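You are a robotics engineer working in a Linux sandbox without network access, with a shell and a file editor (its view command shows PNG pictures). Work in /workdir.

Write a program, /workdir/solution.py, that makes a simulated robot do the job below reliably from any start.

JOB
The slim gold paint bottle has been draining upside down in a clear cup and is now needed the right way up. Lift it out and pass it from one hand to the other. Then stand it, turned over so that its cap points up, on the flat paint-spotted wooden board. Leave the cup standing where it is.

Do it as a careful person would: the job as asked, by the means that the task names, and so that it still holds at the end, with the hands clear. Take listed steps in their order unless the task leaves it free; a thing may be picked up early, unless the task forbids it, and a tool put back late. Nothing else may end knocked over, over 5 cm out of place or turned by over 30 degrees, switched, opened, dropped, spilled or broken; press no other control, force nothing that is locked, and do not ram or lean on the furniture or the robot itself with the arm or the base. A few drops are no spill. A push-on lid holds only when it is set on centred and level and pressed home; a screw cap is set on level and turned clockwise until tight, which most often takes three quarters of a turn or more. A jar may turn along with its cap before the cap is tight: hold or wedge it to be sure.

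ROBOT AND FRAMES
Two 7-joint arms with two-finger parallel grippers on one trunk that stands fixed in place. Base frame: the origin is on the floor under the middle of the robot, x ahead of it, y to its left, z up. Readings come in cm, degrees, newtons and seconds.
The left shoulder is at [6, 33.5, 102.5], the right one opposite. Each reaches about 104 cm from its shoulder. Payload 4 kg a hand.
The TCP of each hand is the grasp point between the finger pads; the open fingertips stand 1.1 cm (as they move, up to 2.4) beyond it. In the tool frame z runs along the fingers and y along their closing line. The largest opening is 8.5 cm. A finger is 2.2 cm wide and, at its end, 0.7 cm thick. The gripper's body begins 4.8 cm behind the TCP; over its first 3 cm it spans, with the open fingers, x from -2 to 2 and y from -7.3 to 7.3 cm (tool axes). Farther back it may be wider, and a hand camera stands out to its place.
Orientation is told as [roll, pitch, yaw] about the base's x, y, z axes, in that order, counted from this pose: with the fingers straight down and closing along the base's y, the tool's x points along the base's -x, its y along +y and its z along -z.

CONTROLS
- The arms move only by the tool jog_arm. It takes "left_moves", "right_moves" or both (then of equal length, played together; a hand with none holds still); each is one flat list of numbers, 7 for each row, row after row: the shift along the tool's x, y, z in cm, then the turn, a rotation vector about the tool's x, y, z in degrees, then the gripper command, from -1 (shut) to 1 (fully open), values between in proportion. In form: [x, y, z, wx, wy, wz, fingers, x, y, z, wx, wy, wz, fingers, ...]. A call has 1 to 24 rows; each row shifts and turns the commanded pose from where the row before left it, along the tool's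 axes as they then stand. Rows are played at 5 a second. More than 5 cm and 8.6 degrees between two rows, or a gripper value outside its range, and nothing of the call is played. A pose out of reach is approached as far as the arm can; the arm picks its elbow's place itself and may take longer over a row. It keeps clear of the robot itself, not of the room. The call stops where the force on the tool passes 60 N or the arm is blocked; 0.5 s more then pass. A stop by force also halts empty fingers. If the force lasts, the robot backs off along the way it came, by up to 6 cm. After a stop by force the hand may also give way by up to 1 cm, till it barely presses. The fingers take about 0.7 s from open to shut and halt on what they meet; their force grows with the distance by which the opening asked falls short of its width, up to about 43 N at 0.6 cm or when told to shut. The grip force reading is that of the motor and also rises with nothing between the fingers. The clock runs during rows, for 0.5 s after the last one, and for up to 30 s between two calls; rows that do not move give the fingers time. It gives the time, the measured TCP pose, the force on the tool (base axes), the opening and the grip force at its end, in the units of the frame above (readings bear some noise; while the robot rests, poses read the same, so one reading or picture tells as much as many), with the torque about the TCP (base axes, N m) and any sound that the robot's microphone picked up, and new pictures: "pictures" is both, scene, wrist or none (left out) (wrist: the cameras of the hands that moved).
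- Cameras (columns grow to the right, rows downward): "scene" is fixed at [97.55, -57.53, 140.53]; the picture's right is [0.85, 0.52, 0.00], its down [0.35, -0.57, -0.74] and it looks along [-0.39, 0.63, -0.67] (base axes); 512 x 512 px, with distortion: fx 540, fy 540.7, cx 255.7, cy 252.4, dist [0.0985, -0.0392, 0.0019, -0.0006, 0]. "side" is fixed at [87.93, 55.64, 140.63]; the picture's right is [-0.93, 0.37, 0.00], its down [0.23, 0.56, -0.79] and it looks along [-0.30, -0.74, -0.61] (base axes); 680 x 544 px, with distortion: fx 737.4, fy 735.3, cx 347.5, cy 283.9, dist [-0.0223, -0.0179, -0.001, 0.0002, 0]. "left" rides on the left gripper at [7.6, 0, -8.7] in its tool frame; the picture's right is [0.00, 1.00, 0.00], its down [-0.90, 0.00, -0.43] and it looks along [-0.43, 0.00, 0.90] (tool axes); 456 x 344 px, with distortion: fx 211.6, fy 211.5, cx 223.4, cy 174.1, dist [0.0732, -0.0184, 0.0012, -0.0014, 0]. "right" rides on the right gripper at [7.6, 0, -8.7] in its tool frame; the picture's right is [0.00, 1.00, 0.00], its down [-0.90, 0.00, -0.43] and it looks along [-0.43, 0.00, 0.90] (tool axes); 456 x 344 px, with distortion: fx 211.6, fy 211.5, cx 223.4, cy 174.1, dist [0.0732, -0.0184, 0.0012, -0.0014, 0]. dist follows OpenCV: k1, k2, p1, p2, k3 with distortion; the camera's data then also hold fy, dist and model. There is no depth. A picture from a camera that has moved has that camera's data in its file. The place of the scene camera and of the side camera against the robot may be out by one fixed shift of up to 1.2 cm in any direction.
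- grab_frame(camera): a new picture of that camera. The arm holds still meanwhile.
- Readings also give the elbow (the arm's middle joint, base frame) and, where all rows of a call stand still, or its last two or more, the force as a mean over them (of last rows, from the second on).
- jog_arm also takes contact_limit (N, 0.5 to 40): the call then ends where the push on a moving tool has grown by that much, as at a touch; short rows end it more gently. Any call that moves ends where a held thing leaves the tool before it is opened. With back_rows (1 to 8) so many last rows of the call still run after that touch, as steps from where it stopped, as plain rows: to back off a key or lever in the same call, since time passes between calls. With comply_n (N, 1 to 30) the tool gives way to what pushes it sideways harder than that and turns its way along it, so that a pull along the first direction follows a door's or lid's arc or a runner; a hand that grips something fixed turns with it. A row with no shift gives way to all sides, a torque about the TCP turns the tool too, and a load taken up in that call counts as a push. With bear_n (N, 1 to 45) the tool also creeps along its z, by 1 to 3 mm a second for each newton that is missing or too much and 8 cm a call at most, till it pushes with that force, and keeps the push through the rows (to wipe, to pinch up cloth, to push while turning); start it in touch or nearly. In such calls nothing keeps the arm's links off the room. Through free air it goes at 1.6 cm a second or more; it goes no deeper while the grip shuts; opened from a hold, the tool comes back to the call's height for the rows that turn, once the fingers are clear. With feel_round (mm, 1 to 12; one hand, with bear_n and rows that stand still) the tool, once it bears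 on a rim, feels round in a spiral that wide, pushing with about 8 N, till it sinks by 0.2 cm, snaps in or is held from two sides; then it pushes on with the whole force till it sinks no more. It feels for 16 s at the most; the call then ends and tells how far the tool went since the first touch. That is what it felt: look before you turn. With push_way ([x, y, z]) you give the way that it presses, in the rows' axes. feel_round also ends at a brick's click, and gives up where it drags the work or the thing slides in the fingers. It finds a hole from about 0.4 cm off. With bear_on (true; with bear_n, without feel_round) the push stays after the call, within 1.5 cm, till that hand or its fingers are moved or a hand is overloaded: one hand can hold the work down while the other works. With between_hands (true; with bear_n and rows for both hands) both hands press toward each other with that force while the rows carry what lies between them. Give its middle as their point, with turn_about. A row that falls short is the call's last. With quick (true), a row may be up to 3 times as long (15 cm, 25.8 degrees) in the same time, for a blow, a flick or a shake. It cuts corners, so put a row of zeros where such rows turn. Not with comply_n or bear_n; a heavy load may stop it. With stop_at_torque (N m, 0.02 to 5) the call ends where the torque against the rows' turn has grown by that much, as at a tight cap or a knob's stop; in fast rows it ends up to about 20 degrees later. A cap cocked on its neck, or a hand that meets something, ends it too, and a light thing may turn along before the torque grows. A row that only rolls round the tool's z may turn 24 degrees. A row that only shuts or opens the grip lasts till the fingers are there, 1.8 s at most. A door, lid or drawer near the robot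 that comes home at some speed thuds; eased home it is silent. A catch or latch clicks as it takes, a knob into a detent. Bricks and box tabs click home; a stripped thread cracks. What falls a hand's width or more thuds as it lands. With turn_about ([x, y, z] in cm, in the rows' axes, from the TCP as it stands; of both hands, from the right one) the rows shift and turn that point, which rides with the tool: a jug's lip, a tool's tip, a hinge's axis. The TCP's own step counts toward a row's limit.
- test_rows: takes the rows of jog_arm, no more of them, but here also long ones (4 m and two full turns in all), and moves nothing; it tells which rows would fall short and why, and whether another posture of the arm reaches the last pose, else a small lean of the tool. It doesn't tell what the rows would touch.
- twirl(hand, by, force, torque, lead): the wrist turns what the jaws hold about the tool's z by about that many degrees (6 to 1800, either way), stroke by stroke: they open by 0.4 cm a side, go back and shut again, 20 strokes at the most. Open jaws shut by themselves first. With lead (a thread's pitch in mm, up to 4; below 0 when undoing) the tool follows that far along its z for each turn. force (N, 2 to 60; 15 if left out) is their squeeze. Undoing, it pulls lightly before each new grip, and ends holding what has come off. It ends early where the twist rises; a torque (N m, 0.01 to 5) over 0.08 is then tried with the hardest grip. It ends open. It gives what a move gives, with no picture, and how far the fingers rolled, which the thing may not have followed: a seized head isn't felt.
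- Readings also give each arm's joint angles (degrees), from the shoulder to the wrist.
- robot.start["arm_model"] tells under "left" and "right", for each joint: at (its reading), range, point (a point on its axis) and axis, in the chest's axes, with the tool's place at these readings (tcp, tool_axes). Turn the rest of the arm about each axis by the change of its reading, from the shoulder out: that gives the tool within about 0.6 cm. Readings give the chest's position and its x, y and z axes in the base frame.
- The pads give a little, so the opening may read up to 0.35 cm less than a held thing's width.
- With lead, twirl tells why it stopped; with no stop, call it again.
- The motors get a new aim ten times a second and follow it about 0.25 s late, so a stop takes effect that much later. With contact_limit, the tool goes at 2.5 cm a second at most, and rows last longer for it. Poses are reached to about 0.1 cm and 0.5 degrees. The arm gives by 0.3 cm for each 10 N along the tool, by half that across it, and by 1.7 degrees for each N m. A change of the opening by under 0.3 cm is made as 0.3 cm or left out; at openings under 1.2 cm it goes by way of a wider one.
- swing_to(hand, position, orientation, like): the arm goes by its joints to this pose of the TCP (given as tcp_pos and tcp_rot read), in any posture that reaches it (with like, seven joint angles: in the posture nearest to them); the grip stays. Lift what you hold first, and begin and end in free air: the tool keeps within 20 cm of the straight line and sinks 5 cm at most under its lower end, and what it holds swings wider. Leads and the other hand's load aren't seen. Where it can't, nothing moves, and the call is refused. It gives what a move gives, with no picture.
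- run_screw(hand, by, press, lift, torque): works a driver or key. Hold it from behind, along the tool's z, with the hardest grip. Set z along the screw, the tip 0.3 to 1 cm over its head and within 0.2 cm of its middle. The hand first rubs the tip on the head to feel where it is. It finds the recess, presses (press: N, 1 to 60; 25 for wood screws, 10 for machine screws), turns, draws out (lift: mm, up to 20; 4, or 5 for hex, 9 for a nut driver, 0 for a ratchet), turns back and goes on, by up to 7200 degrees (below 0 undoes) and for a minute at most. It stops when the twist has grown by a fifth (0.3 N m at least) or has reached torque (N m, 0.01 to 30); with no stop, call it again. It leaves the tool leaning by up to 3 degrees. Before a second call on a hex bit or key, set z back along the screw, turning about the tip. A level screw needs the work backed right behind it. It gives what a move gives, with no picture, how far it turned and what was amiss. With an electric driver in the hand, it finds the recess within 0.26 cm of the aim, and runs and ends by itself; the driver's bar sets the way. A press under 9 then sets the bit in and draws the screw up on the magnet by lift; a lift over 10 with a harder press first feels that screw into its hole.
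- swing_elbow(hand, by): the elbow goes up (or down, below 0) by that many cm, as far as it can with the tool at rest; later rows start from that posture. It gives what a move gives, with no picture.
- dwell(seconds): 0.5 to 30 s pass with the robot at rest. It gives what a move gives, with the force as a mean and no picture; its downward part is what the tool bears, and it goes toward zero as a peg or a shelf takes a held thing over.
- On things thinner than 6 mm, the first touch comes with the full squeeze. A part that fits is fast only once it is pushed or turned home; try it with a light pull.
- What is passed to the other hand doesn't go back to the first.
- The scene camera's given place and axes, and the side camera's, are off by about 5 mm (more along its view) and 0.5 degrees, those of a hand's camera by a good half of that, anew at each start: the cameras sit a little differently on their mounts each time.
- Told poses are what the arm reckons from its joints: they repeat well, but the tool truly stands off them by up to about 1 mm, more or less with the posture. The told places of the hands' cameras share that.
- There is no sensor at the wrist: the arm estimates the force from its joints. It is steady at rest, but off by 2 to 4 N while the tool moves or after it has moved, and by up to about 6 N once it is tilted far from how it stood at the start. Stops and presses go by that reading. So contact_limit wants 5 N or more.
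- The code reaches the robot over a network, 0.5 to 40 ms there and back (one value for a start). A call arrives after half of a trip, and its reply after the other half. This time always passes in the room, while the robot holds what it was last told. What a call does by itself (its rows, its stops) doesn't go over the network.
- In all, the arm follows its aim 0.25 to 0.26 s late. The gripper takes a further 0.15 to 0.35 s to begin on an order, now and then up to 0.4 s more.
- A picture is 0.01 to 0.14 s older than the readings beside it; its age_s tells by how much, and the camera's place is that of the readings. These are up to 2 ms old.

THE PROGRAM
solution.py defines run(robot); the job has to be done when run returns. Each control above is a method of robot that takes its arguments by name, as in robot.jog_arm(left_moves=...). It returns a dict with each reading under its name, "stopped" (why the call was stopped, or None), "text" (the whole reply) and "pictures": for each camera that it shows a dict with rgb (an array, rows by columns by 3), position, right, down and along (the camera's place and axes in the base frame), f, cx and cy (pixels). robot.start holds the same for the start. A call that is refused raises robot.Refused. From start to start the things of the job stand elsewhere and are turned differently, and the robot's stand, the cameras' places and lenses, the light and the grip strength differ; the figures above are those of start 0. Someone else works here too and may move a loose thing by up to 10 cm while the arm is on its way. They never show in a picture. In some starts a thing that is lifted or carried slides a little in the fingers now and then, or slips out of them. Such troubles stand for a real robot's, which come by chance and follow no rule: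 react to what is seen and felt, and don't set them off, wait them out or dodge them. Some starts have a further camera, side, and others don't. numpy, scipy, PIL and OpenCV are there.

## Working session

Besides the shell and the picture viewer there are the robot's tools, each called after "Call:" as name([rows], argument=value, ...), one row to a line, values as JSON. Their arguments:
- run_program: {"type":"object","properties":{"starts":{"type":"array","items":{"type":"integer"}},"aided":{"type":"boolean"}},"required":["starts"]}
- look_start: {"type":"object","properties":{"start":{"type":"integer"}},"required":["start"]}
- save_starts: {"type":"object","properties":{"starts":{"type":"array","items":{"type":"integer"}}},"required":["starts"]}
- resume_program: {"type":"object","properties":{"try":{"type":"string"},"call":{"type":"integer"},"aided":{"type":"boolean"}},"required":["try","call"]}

Start 0 reads:
time: 0.0
left_tcp_pos: [51.35, 17.93, 104.37]
left_tcp_rot: [0.0, 0.0, 0.0]
left_force: [0.0, 0.0, 0.0]
left_wrist_torque: [0.0, 0.0, 0.0]
left_gripper_width: 8.52
left_gripper_force: 0.1
left_joint angles: [-4.5, 28.2, -37.8, 75.9, 17.1, 81.5, 147.5]
left_elbow: [25.4, 35.18, 139.7]
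right_tcp_pos: [48.94, -23.63, 104.13]
right_tcp_rot: [0.0, -0.1, -0.1]
right_force: [0.0, 0.0, 0.0]
right_wrist_torque: [0.0, 0.0, 0.0]
right_gripper_width: 8.52
right_gripper_force: 0.1
right_joint angles: [-26.8, 31.5, -65.1, 83.5, 28.6, 82.8, 141.5]
right_elbow: [24.8, -43.5, 138.59]
chest position: [-0.0, 0.0, 102.48]
chest axes: [[1.0, -0.0002, 0.0], [0.0002, 1.0, 0.0], [0.0, 0.0, 1.0]]
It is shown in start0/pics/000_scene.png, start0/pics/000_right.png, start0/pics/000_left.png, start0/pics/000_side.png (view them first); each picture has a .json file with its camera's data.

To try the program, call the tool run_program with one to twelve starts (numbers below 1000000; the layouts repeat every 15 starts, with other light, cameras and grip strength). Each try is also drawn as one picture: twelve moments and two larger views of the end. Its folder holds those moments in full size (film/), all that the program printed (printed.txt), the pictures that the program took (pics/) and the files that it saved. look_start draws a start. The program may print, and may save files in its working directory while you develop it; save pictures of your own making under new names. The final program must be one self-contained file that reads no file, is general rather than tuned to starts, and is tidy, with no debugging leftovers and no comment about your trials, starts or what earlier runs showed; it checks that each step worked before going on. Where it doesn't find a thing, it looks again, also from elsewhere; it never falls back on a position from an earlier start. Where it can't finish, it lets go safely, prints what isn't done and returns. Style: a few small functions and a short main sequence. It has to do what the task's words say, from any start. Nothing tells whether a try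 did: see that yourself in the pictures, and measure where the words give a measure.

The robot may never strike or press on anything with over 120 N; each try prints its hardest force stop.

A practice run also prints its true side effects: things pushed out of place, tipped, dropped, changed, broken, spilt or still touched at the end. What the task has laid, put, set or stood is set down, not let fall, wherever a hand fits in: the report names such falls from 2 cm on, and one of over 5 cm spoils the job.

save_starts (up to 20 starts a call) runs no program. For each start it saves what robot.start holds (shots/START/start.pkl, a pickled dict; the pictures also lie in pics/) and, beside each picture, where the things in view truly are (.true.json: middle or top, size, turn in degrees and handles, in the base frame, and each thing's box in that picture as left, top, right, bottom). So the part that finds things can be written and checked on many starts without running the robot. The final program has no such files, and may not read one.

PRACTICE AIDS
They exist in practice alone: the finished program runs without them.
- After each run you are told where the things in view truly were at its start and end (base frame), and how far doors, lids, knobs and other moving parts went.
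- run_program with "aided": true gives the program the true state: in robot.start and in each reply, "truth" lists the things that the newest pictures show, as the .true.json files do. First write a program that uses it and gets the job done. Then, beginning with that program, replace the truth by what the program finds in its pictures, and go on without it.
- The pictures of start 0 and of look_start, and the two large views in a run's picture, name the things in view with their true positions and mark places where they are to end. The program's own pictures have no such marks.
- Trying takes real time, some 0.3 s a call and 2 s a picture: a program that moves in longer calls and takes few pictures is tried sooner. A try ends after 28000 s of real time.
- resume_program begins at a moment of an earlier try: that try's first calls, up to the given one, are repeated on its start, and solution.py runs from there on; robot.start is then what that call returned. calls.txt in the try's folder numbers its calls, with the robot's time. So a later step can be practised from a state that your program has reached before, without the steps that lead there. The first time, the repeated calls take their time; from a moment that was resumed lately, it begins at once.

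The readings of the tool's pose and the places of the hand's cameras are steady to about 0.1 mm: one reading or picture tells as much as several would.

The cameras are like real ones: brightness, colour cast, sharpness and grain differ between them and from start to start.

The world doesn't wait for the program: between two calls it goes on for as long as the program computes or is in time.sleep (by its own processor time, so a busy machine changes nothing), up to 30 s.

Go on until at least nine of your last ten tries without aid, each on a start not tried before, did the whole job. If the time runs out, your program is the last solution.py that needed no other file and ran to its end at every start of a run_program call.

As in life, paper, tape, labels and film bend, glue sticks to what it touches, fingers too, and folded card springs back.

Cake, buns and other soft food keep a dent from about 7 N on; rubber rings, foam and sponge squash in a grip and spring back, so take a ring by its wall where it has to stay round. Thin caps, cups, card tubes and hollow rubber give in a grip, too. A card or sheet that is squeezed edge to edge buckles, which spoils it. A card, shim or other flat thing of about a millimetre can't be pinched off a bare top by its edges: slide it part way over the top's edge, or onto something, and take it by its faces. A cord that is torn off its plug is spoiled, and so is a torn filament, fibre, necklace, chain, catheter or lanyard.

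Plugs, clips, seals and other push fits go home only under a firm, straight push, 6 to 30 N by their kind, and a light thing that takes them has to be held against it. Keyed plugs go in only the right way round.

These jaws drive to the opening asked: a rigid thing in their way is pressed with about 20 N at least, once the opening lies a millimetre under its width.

```bash
cd /workdir; ls -laR . | head -60; cat start0/pics/*.json | head -150; nproc; python3 -c "import cv2, scipy, numpy; print(cv2.__version__, scipy.__version__, numpy.__version__)"
```

```text
.:
total 16
drwxr-xr-x  4 agent agent 4096 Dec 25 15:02 .
drwxr-xr-x 22 root  root  4096 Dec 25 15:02 ..
drwxr-xr-x  2 agent agent 4096 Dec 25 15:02 pics
drwxr-xr-x  3 agent agent 4096 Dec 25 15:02 start0

./pics:
total 8
drwxr-xr-x 2 agent agent 4096 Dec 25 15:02 .
drwxr-xr-x 4 agent agent 4096 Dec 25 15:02 ..

./start0:
total 12
drwxr-xr-x 3 agent agent 4096 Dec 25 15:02 .
drwxr-xr-x 4 agent agent 4096 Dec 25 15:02 ..
drwxr-xr-x 2 agent agent 4096 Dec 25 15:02 pics

./start0/pics:
total 1336
drwxr-xr-x 2 agent agent   4096 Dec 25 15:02 .
drwxr-xr-x 3 agent agent   4096 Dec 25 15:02 ..
-rw-r--r-- 1 agent agent    272 Jan  1  1970 000_left.json
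-rw-r--r-- 1 agent agent 212658 Jan  1  1970 000_left.png
-rw-r--r-- 1 agent agent    274 Jan  1  1970 000_right.json
-rw-r--r-- 1 agent agent 226324 Jan  1  1970 000_right.png
-rw-r--r-- 1 agent agent    274 Jan  1  1970 000_scene.json
-rw-r--r-- 1 agent agent 406114 Jan  1  1970 000_scene.png
-rw-r--r-- 1 agent agent    274 Jan  1  1970 000_side.json
-rw-r--r-- 1 agent agent 489815 Jan  1  1970 000_side.png
{"position": [43.77, 17.93, 113.01], "right": [-0.0007, 1.0, 0.0001], "down": [0.9018, 0.0006, 0.4323], "along": [0.4323, 0.0004, -0.9018], "f": 211.6, "cx": 223.4, "cy": 174.1, "fy": 211.5, "dist": [0.0732, -0.0184, 0.0012, -0.0014, 0], "model": "radial", "age_s": 0.095}{"position": [41.24, -23.65, 112.84], "right": [0.0012, 1.0, -0.0002], "down": [0.9012, -0.001, 0.4333], "along": [0.4333, -0.0006, -0.9012], "f": 211.6, "cx": 223.4, "cy": 174.1, "fy": 211.5, "dist": [0.0732, -0.0184, 0.0012, -0.0014, 0], "model": "radial", "age_s": 0.078}{"position": [97.55, -57.53, 140.53], "right": [0.8528, 0.5222, 0.0], "down": [0.3494, -0.5705, -0.7433], "along": [-0.3881, 0.6339, -0.669], "f": 540.0, "cx": 255.7, "cy": 252.4, "fy": 540.7, "dist": [0.0985, -0.0392, 0.0019, -0.0006, 0], "model": "radial", "age_s": 0.083}{"position": [87.93, 55.64, 140.63], "right": [-0.9273, 0.3744, 0.0], "down": [0.2276, 0.5636, -0.794], "along": [-0.2973, -0.7363, -0.6079], "f": 737.4, "cx": 347.5, "cy": 283.9, "fy": 735.3, "dist": [-0.0223, -0.0179, -0.001, 0.0002, 0], "model": "radial", "age_s": 0.103}2
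4.12.0 1.16.1 2.3.5
```

View /workdir/start0/pics/000_scene.png

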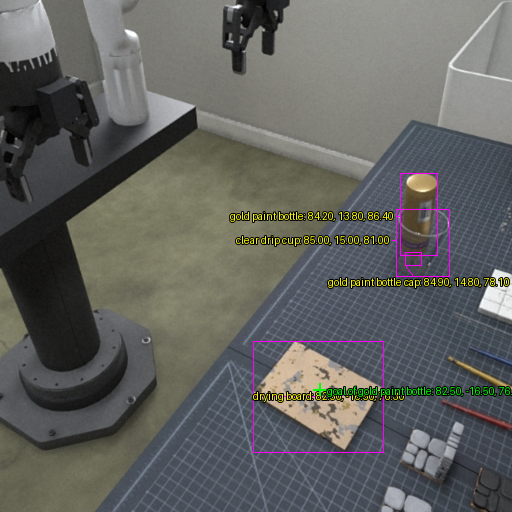

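View /workdir/start0/pics/000_side.png

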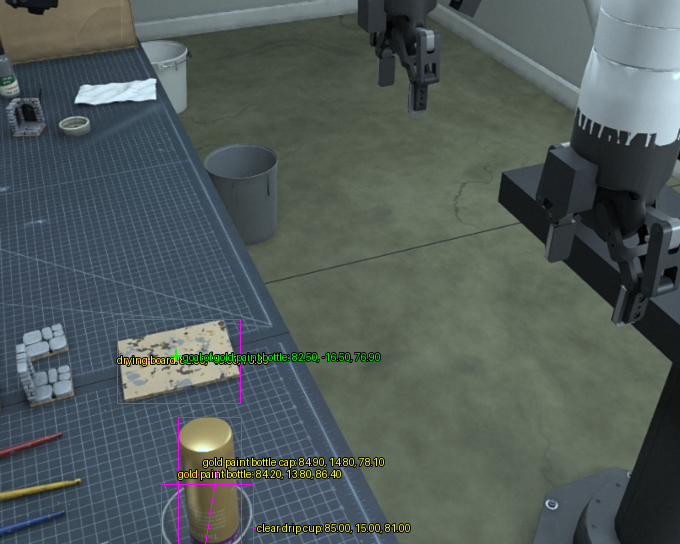

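View /workdir/start0/pics/000_left.png

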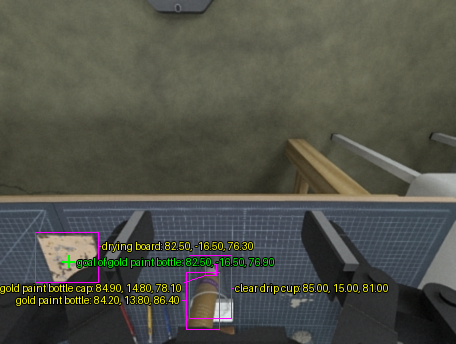

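View /workdir/start0/pics/000_right.png

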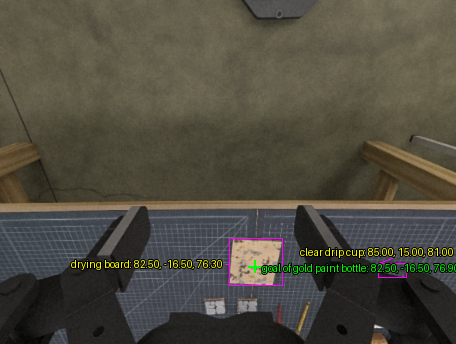

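Call:
save_starts(starts=[0,1,2,3,4,5,6,7,8,9,10,11,12,13,14,15,16,17,18,19])

```text
shots/0: start.pkl, pics/000_scene.true.json, pics/000_right.true.json, pics/000_left.true.json, pics/000_side.true.json
shots/1: start.pkl, pics/000_scene.true.json, pics/000_right.true.json, pics/000_left.true.json, pics/000_side.true.json
shots/2: start.pkl, pics/000_scene.true.json, pics/000_right.true.json, pics/000_left.true.json, pics/000_side.true.json
shots/3: start.pkl, pics/000_scene.true.json, pics/000_right.true.json, pics/000_left.true.json, pics/000_side.true.json
shots/4: start.pkl, pics/000_scene.true.json, pics/000_right.true.json, pics/000_left.true.json, pics/000_side.true.json
shots/5: start.pkl, pics/000_scene.true.json, pics/000_right.true.json, pics/000_left.true.json, pics/000_side.true.json
shots/6: start.pkl, pics/000_scene.true.json, pics/000_right.true.json, pics/000_left.true.json, pics/000_side.true.json
shots/7: start.pkl, pics/000_scene.true.json, pics/000_right.true.json, pics/000_left.true.json, pics/000_side.true.json
shots/8: start.pkl, pics/000_scene.true.json, pics/000_right.true.json, pics/000_left.true.json, pics/000_side.true.json
shots/9: start.pkl, pics/000_scene.true.json, pics/000_right.true.json, pics/000_left.true.json, pics/000_side.true.json
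shots/10: start.pkl, pics/000_scene.true.json, pics/000_right.true.json, pics/000_left.true.json, pics/000_side.true.json
shots/11: start.pkl, pics/000_scene.true.json, pics/000_right.true.json, pics/000_left.true.json, pics/000_side.true.json
shots/12: start.pkl, pics/000_scene.true.json, pics/000_right.true.json, pics/000_left.true.json, pics/000_side.true.json
shots/13: start.pkl, pics/000_scene.true.json, pics/000_right.true.json, pics/000_left.true.json, pics/000_side.true.json
shots/14: start.pkl, pics/000_scene.true.json, pics/000_right.true.json, pics/000_left.true.json, pics/000_side.true.json
shots/15: start.pkl, pics/000_scene.true.json, pics/000_right.true.json, pics/000_left.true.json, pics/000_side.true.json
shots/16: start.pkl, pics/000_scene.true.json, pics/000_right.true.json, pics/000_left.true.json, pics/000_side.true.json
shots/17: start.pkl, pics/000_scene.true.json, pics/000_right.true.json, pics/000_left.true.json, pics/000_side.true.json
shots/18: start.pkl, pics/000_scene.true.json, pics/000_right.true.json, pics/000_left.true.json, pics/000_side.true.json
shots/19: start.pkl, pics/000_scene.true.json, pics/000_right.true.json, pics/000_left.true.json, pics/000_side.true.json
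```

```bash
cd /workdir; ls shots/0 shots/0/pics; cat shots/0/pics/000_scene.true.json; echo; python3 -c "
import pickle, numpy as np
s=pickle.load(open('shots/0/start.pkl','rb'))
for k,v in s.items():
    if k=='pictures':
        for c,p in v.items(): print(c,{a:(b if a!='rgb' else b.shape) for a,b in p.items()})
    else: print(k,':',v)
"
```

```text
shots/0:
pics
start.pkl

shots/0/pics:
000_left.json
000_left.png
000_left.true.json
000_right.json
000_right.png
000_right.true.json
000_scene.json
000_scene.png
000_scene.true.json
000_side.json
000_side.png
000_side.true.json
{"time_s": 0.0, "things": [{"name": "gold paint bottle", "centre": [84.2, 13.8, 86.4], "size": [4.4, 4.4, 15.5], "yaw": -54.0, "tilt": 172, "foot_top_z": [78.3, 94.5], "box": [400, 173, 437, 255]}, {"name": "drying board", "centre": [82.5, -16.5, 76.3], "size": [14.0, 11.0, 0.6], "yaw": -4.0, "tilt": 0, "foot_top_z": [76.0, 76.6], "box": [253, 341, 383, 452]}, {"name": "clear drip cup", "centre": [85.0, 15.0, 81.0], "size": [7.5, 7.3, 10.0], "yaw": -90.0, "tilt": 0, "foot_top_z": [76.0, 86.0], "box": [396, 209, 449, 276]}, {"name": "gold paint bottle cap", "centre": [84.9, 14.8, 78.1], "size": [2.6, 2.5, 3.5], "yaw": -54.0, "tilt": 172, "foot_top_z": [76.1, 80.0], "box": [405, 252, 421, 265]}]}
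stopped : None
text : time: 0.0
left_tcp_pos: [51.35, 17.93, 104.37]
left_tcp_rot: [0.0, 0.0, 0.0]
left_force: [0.0, 0.0, 0.0]
left_wrist_torque: [0.0, 0.0, 0.0]
left_gripper_width: 8.52
left_gripper_force: 0.1
left_joint angles: [-4.5, 28.2, -37.8, 75.9, 17.1, 81.5, 147.5]
left_elbow: [25.4, 35.18, 139.7]
right_tcp_pos: [48.94, -23.63, 104.13]
right_tcp_rot: [0.0, -0.1, -0.1]
right_force: [0.0, 0.0, 0.0]
right_wrist_torque: [0.0, 0.0, 0.0]
right_gripper_width: 8.52
right_gripper_force: 0.1
right_joint angles: [-26.8, 31.5, -65.1, 83.5, 28.6, 82.8, 141.5]
right_elbow: [24.8, -43.5, 138.59]
chest position: [-0.0, 0.0, 102.48]
chest axes: [[1.0, -0.0002, 0.0], [0.0002, 1.0, 0.0], [0.0, 0.0, 1.0]]
time : 0.0
left_tcp_pos : [51.35, 17.93, 104.37]
left_tcp_rot : [0.0, 0.0, 0.0]
left_force : [0.0, 0.0, 0.0]
left_wrist_torque : [0.0, 0.0, 0.0]
left_gripper_width : 8.52
left_gripper_force : 0.1
left_joint angles : [-4.5, 28.2, -37.8, 75.9, 17.1, 81.5, 147.5]
left_elbow : [25.4, 35.18, 139.7]
right_tcp_pos : [48.94, -23.63, 104.13]
right_tcp_rot : [0.0, -0.1, -0.1]
right_force : [0.0, 0.0, 0.0]
right_wrist_torque : [0.0, 0.0, 0.0]
right_gripper_width : 8.52
right_gripper_force : 0.1
right_joint angles : [-26.8, 31.5, -65.1, 83.5, 28.6, 82.8, 141.5]
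right_elbow : [24.8, -43.5, 138.59]
chest position : [-0.0, 0.0, 102.48]
chest axes : [[1.0, -0.0002, 0.0], [0.0002, 1.0, 0.0], [0.0, 0.0, 1.0]]
scene {'position': array([ 97.55, -57.53, 140.53]), 'right': array([0.8528, 0.5222, 0.    ]), 'down': array([ 0.3494, -0.5705, -0.7433]), 'along': array([-0.3881,  0.6339, -0.669 ]), 'f': 540.0, 'cx': 255.7, 'cy': 252.4, 'fy': 540.7, 'dist': array([ 0.0985, -0.0392,  0.0019, -0.0006,  0.    ]), 'model': 'radial', 'age_s': 0.083, 'rgb': (512, 512, 3)}
right {'position': array([ 41.24, -23.65, 112.84]), 'right': array([ 1.2e-03,  1.0e+00, -2.0e-04]), 'down': array([ 0.9012, -0.001 ,  0.4333]), 'along': array([ 4.333e-01, -6.000e-04, -9.012e-01]), 'f': 211.6, 'cx': 223.4, 'cy': 174.1, 'fy': 211.5, 'dist': array([ 0.0732, -0.0184,  0.0012, -0.0014,  0.    ]), 'model': 'radial', 'age_s': 0.078, 'rgb': (344, 456, 3)}
left {'position': array([ 43.77,  17.93, 113.01]), 'right': array([-7.e-04,  1.e+00,  1.e-04]), 'down': array([9.018e-01, 6.000e-04, 4.323e-01]), 'along': array([ 4.323e-01,  4.000e-04, -9.018e-01]), 'f': 211.6, 'cx': 223.4, 'cy': 174.1, 'fy': 211.5, 'dist': array([ 0.0732, -0.0184,  0.0012, -0.0014,  0.    ]), 'model': 'radial', 'age_s': 0.095, 'rgb': (344, 456, 3)}
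side {'position': array([ 87.93,  55.64, 140.63]), 'right': array([-0.9273,  0.3744,  0.    ]), 'down': array([ 0.2276,  0.5636, -0.794 ]), 'along': array([-0.2973, -0.7363, -0.6079]), 'f': 737.4, 'cx': 347.5, 'cy': 283.9, 'fy': 735.3, 'dist': array([-0.0223, -0.0179, -0.001 ,  0.0002,  0.    ]), 'model': 'radial', 'age_s': 0.103, 'rgb': (544, 680, 3)}
arm_model : {'left': {'at': [-4.47, 28.19, -37.8, 75.87, 17.07, 81.54, 147.48], 'range': [[-175.0, 175.0], [-126.0, 126.0], [-175.0, 175.0], [2.0, 145.0], [-175.0, 175.0], [-117.0, 117.0], [-175.0, 175.0]], 'point': [[6.0, 33.0, -12.84], [5.96, 33.54, 0.0], [15.82, 34.95, 18.54], [25.42, 35.19, 37.27], [42.51, 23.6, 34.39], [51.35, 17.96, 32.84], [51.35, 17.95, 16.09]], 'axis': [[0.0, 0.0, -1.0], [-0.0779, 0.997, 0.0], [0.471, 0.0368, 0.8814], [0.4769, 0.8299, -0.2895], [0.8346, -0.5309, -0.1469], [0.5368, 0.8437, 0.0009], [0.0007, 0.0007, -1.0]], 'slides': [False, False, False, False, False, False, False], 'tcp': [51.36, 17.96, 1.89], 'tool_axes': [[-1.0, -0.0009, -0.0007], [-0.0009, 1.0, 0.0007], [0.0007, 0.0007, -1.0]]}, 'right': {'at': [-26.82, 31.54, -65.08, 83.54, 28.59, 82.84, 141.52], 'range': [[-175.0, 175.0], [-126.0, 126.0], [-175.0, 175.0], [2.0, 145.0], [-175.0, 175.0], [-117.0, 117.0], [-175.0, 175.0]], 'point': [[6.0, -33.0, -12.84], [5.76, -33.48, 0.0], [15.29, -39.01, 17.93], [24.79, -43.52, 36.16], [40.68, -30.21, 33.9], [48.91, -23.66, 32.6], [48.92, -23.64, 15.85]], 'axis': [[0.0, 0.0, 1.0], [0.4513, 0.8924, 0.0], [-0.4668, 0.236, -0.8523], [-0.4996, 0.7248, 0.4744], [-0.7776, -0.6166, 0.1231], [-0.6213, 0.7835, -0.0007], [-0.0016, -0.0004, 1.0]], 'slides': [False, False, False, False, False, False, False], 'tcp': [48.95, -23.63, 1.65], 'tool_axes': [[-1.0, 0.0012, -0.0016], [0.0012, 1.0, 0.0004], [0.0016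, 0.0004, -1.0]]}}
```

```bash
cd /workdir; cat > tab.py <<'E'
import pickle, json, glob, sys, numpy as np
for i in sorted(int(p.split('/')[1]) for p in glob.glob('shots/*')):
    s=pickle.load(open(f'shots/{i}/start.pkl','rb'))
    th={}
    for f in glob.glob(f'shots/{i}/pics/*.true.json'):
        for t in json.load(open(f))['things']: th[t['name']]=t
    print(i, list(s['pictures']), s['left_tcp_pos'], s['right_tcp_pos'], s['chest position'], s['pictures']['scene']['position'])
    for n,t in sorted(th.items()): print('    ',n,t['centre'],t['size'],t['yaw'],t['tilt'],t['foot_top_z'])
E
python3 tab.py
python3 - <<'E'
import pickle, numpy as np, cv2
for cam in ['scene','side','left','right']:
    ims=[]
    for i in range(20):
        s=pickle.load(open(f'/workdir/shots/{i}/start.pkl','rb'))
        if cam in s['pictures']:
            im=s['pictures'][cam]['rgb'][...,::-1].copy()
            im=cv2.resize(im,(400,400 if cam=='scene' else 310),interpolation=cv2.INTER_AREA)
        else: im=np.zeros((310,400,3),np.uint8)
        cv2.putText(im,str(i),(5,25),0,0.8,(0,0,255),2)
        ims.append(im)
    cv2.imwrite(f'/workdir/m_{cam}.png',np.vstack([np.hstack(ims[r*5:r*5+5]) for r in range(4)]))
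E
```

```text
0 ['scene', 'right', 'left', 'side'] [51.35, 17.93, 104.37] [48.94, -23.63, 104.13] [-0.0, 0.0, 102.48] [ 97.55 -57.53 140.53]
     clear drip cup [85.0, 15.0, 81.0] [7.5, 7.3, 10.0] -90.0 0 [76.0, 86.0]
     drying board [82.5, -16.5, 76.3] [14.0, 11.0, 0.6] -4.0 0 [76.0, 76.6]
     gold paint bottle [84.2, 13.8, 86.4] [4.4, 4.4, 15.5] -54.0 172 [78.3, 94.5]
     gold paint bottle cap [84.9, 14.8, 78.1] [2.6, 2.5, 3.5] -54.0 172 [76.1, 80.0]
1 ['scene', 'right', 'left', 'side'] [31.47, 56.8, 110.38] [50.12, -20.97, 103.39] [-0.0, -0.01, 102.48] [102.81  70.23 156.27]
     drying board [74.3, -15.1, 76.3] [14.0, 11.0, 0.6] -106.0 0 [76.0, 76.6]
     gold paint bottle [79.2, 13.8, 86.4] [4.4, 4.4, 15.5] -54.0 172 [78.3, 94.5]
2 ['scene', 'right', 'left', 'side'] [44.02, 13.25, 109.65] [41.59, -19.67, 109.23] [0.0, -0.02, 102.48] [ 96.15  44.37 140.72]
     drying board [75.9, -19.0, 76.3] [14.0, 11.0, 0.6] 82.0 0 [76.0, 76.6]
     gold paint bottle [79.2, 8.8, 86.4] [4.4, 4.4, 15.5] -54.0 172 [78.3, 94.5]
3 ['scene', 'right', 'left', 'side'] [44.31, 12.39, 103.84] [47.29, -26.91, 102.21] [-0.01, -0.0, 102.49] [ 96.79  54.1  174.59]
     clear drip cup [75.0, 5.0, 81.0] [7.5, 7.3, 10.0] -90.0 0 [76.0, 86.0]
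     drying board [65.3, -18.9, 76.3] [14.0, 11.0, 0.6] 167.0 0 [76.0, 76.6]
     gold paint bottle [74.2, 3.8, 86.4] [4.4, 4.4, 15.5] -54.0 172 [78.3, 94.5]
     gold paint bottle cap [74.9, 4.8, 78.1] [2.6, 2.5, 3.5] -54.0 172 [76.1, 80.0]
4 ['scene', 'right', 'left', 'side'] [49.41, 22.63, 103.2] [47.14, -27.04, 105.06] [0.0, -0.01, 102.49] [ 90.44 -63.5  133.98]
     clear drip cup [80.0, 10.0, 81.0] [7.5, 7.3, 10.0] -90.0 0 [76.0, 86.0]
     drying board [71.5, -17.8, 76.3] [14.0, 11.0, 0.6] -55.0 0 [76.0, 76.6]
     gold paint bottle [79.2, 8.8, 86.4] [4.4, 4.4, 15.5] -54.0 172 [78.3, 94.5]
     gold paint bottle cap [79.9, 9.8, 78.1] [2.6, 2.5, 3.5] -54.0 172 [76.1, 80.0]
5 ['scene', 'right', 'left', 'side'] [43.05, 16.19, 107.71] [50.06, -21.2, 105.43] [-0.0, 0.01, 102.48] [133.32 -25.99 132.13]
     drying board [85.5, -15.2, 76.3] [14.0, 11.0, 0.6] -96.0 0 [76.0, 76.6]
     gold paint bottle [84.2, 8.8, 86.4] [4.4, 4.4, 15.5] -54.0 172 [78.3, 94.5]
6 ['scene', 'right', 'left', 'side'] [47.49, 26.39, 100.77] [43.88, -13.5, 108.66] [0.01, 0.01, 102.47] [102.93  46.76 145.89]
     drying board [75.1, -7.5, 76.3] [14.0, 11.0, 0.6] 111.0 0 [76.0, 76.6]
     gold paint bottle [84.2, 8.8, 86.4] [4.4, 4.4, 15.5] -54.0 172 [78.3, 94.5]
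7 ['scene', 'right', 'left', 'side'] [33.17, 54.91, 107.52] [46.09, -28.85, 104.76] [0.01, 0.0, 102.47] [115.15  59.31 154.18]
     drying board [71.5, -25.5, 76.3] [14.0, 11.0, 0.6] 32.0 0 [76.0, 76.6]
     gold paint bottle [74.2, 13.8, 86.4] [4.4, 4.4, 15.5] -54.0 172 [78.3, 94.5]
8 ['scene', 'right', 'left', 'side'] [42.77, 16.91, 106.83] [50.1, -21.07, 105.9] [0.01, 0.01, 102.48] [107.56  21.38 140.1 ]
     clear drip cup [75.0, 10.0, 81.0] [7.5, 7.3, 10.0] -90.0 0 [76.0, 86.0]
     drying board [64.0, -6.1, 76.3] [14.0, 11.0, 0.6] 139.0 0 [76.0, 76.6]
     gold paint bottle [74.2, 8.8, 86.4] [4.4, 4.4, 15.5] -54.0 172 [78.3, 94.5]
     gold paint bottle cap [74.9, 9.8, 78.1] [2.6, 2.5, 3.5] -54.0 172 [76.1, 80.0]
9 ['scene', 'right', 'left', 'side'] [44.53, 11.37, 105.89] [46.69, -37.19, 106.68] [0.0, 0.01, 102.49] [ 82.53 -74.43 143.31]
     clear drip cup [75.0, 5.0, 81.0] [7.5, 7.3, 10.0] -90.0 0 [76.0, 86.0]
     drying board [74.0, -31.3, 76.3] [14.0, 11.0, 0.6] -150.0 0 [76.0, 76.6]
     gold paint bottle [74.2, 3.9, 86.4] [4.4, 4.4, 15.5] -54.0 172 [78.3, 94.5]
     gold paint bottle cap [74.9, 4.8, 78.1] [2.6, 2.5, 3.5] -54.0 172 [76.1, 80.0]
10 ['scene', 'right', 'left', 'side'] [41.15, 20.49, 107.92] [42.08, -18.59, 107.27] [-0.01, -0.0, 102.5] [ 91.3 -55.2 135.6]
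     drying board [71.6, -12.6, 76.3] [14.0, 11.0, 0.6] -10.0 0 [76.0, 76.6]
     gold paint bottle [79.2, 13.8, 86.4] [4.4, 4.4, 15.5] -54.0 172 [78.3, 94.5]
11 ['scene', 'right', 'left', 'side'] [49.49, 22.47, 104.98] [52.2, -15.13, 102.11] [-0.01, -0.01, 102.49] [109.56  30.89 141.83]
     clear drip cup [80.0, 10.0, 81.0] [7.5, 7.3, 10.0] -90.0 0 [76.0, 86.0]
     drying board [72.9, -2.7, 76.3] [14.0, 11.0, 0.6] 95.0 0 [76.0, 76.6]
     gold paint bottle [79.2, 8.8, 86.4] [4.4, 4.4, 15.5] -54.0 172 [78.3, 94.5]
     gold paint bottle cap [79.9, 9.8, 78.1] [2.6, 2.5, 3.5] -54.0 172 [76.1, 80.0]
12 ['scene', 'right', 'left', 'side'] [33.36, 54.7, 111.06] [49.08, -23.34, 104.44] [0.0, 0.0, 102.48] [116.65  51.53 162.77]
     drying board [74.9, -23.0, 76.3] [14.0, 11.0, 0.6] 78.0 0 [76.0, 76.6]
     gold paint bottle [84.2, 8.8, 86.4] [4.4, 4.4, 15.5] -54.0 172 [78.3, 94.5]
13 ['scene', 'right', 'left', 'side'] [54.11, 5.95, 110.66] [41.97, -34.61, 110.85] [-0.0, -0.0, 102.49] [116.96  13.01 142.11]
     clear drip cup [80.0, 5.0, 81.0] [7.5, 7.3, 10.0] -90.0 0 [76.0, 86.0]
     drying board [71.5, -33.3, 76.3] [14.0, 11.0, 0.6] 10.0 0 [76.0, 76.6]
     gold paint bottle [79.2, 3.8, 86.4] [4.4, 4.4, 15.5] -54.0 172 [78.3, 94.5]
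     gold paint bottle cap [79.9, 4.8, 78.1] [2.6, 2.5, 3.5] -54.0 172 [76.1, 80.0]
14 ['scene', 'right', 'left', 'side'] [41.6, 19.58, 108.5] [49.51, -22.59, 101.5] [0.0, 0.01, 102.49] [ 83.32  56.1  145.14]
     drying board [78.3, -14.5, 76.3] [14.0, 11.0, 0.6] 129.0 0 [76.0, 76.6]
     gold paint bottle [79.2, 8.9, 86.4] [4.4, 4.4, 15.5] -54.0 172 [78.3, 94.5]
15 ['scene', 'right', 'left', 'side'] [41.57, 19.58, 108.01] [43.19, -15.92, 106.44] [-0.0, -0.0, 102.49] [105.97  94.27 209.55]
     drying board [82.5, -16.5, 76.3] [14.0, 11.0, 0.6] -4.0 0 [76.0, 76.6]
     gold paint bottle [84.2, 13.8, 86.4] [4.4, 4.4, 15.5] -54.0 172 [78.3, 94.5]
16 ['scene', 'right', 'left', 'side'] [31.52, 56.81, 111.39] [47.64, -26.14, 101.12] [0.0, 0.02, 102.48] [ 57.72  75.96 167.67]
     drying board [74.3, -15.1, 76.3] [14.0, 11.0, 0.6] -106.0 0 [76.0, 76.6]
     gold paint bottle [79.2, 13.8, 86.4] [4.4, 4.4, 15.5] -54.0 172 [78.3, 94.5]
17 ['scene', 'right', 'left', 'side'] [43.54, 14.7, 106.61] [41.99, -18.84, 109.26] [0.01, -0.0, 102.49] [105.13  35.15 143.78]
     drying board [75.9, -19.0, 76.3] [14.0, 11.0, 0.6] 83.0 0 [76.0, 76.6]
     gold paint bottle [79.2, 8.9, 86.4] [4.4, 4.4, 15.5] -54.0 172 [78.3, 94.5]
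18 ['scene', 'right', 'left', 'side'] [52.12, 15.43, 103.03] [45.28, -30.14, 107.65] [0.0, 0.01, 102.49] [128.19  23.29 171.94]
     clear drip cup [75.0, 5.0, 81.0] [7.5, 7.3, 10.0] -90.0 0 [76.0, 86.0]
     drying board [65.3, -18.9, 76.3] [14.0, 11.0, 0.6] 167.0 0 [76.0, 76.6]
     gold paint bottle [74.2, 3.8, 86.4] [4.4, 4.4, 15.5] -54.0 172 [78.3, 94.5]
     gold paint bottle cap [74.9, 4.8, 78.1] [2.6, 2.5, 3.5] -54.0 172 [76.1, 80.0]
19 ['scene', 'right', 'left', 'side'] [43.17, 16.04, 107.99] [47.34, -26.71, 100.71] [0.0, 0.01, 102.47] [ 75.76  58.07 134.23]
     drying board [71.5, -17.8, 76.3] [14.0, 11.0, 0.6] -55.0 0 [76.0, 76.6]
     gold paint bottle [79.2, 8.8, 86.4] [4.4, 4.4, 15.5] -54.0 172 [78.3, 94.5]
```

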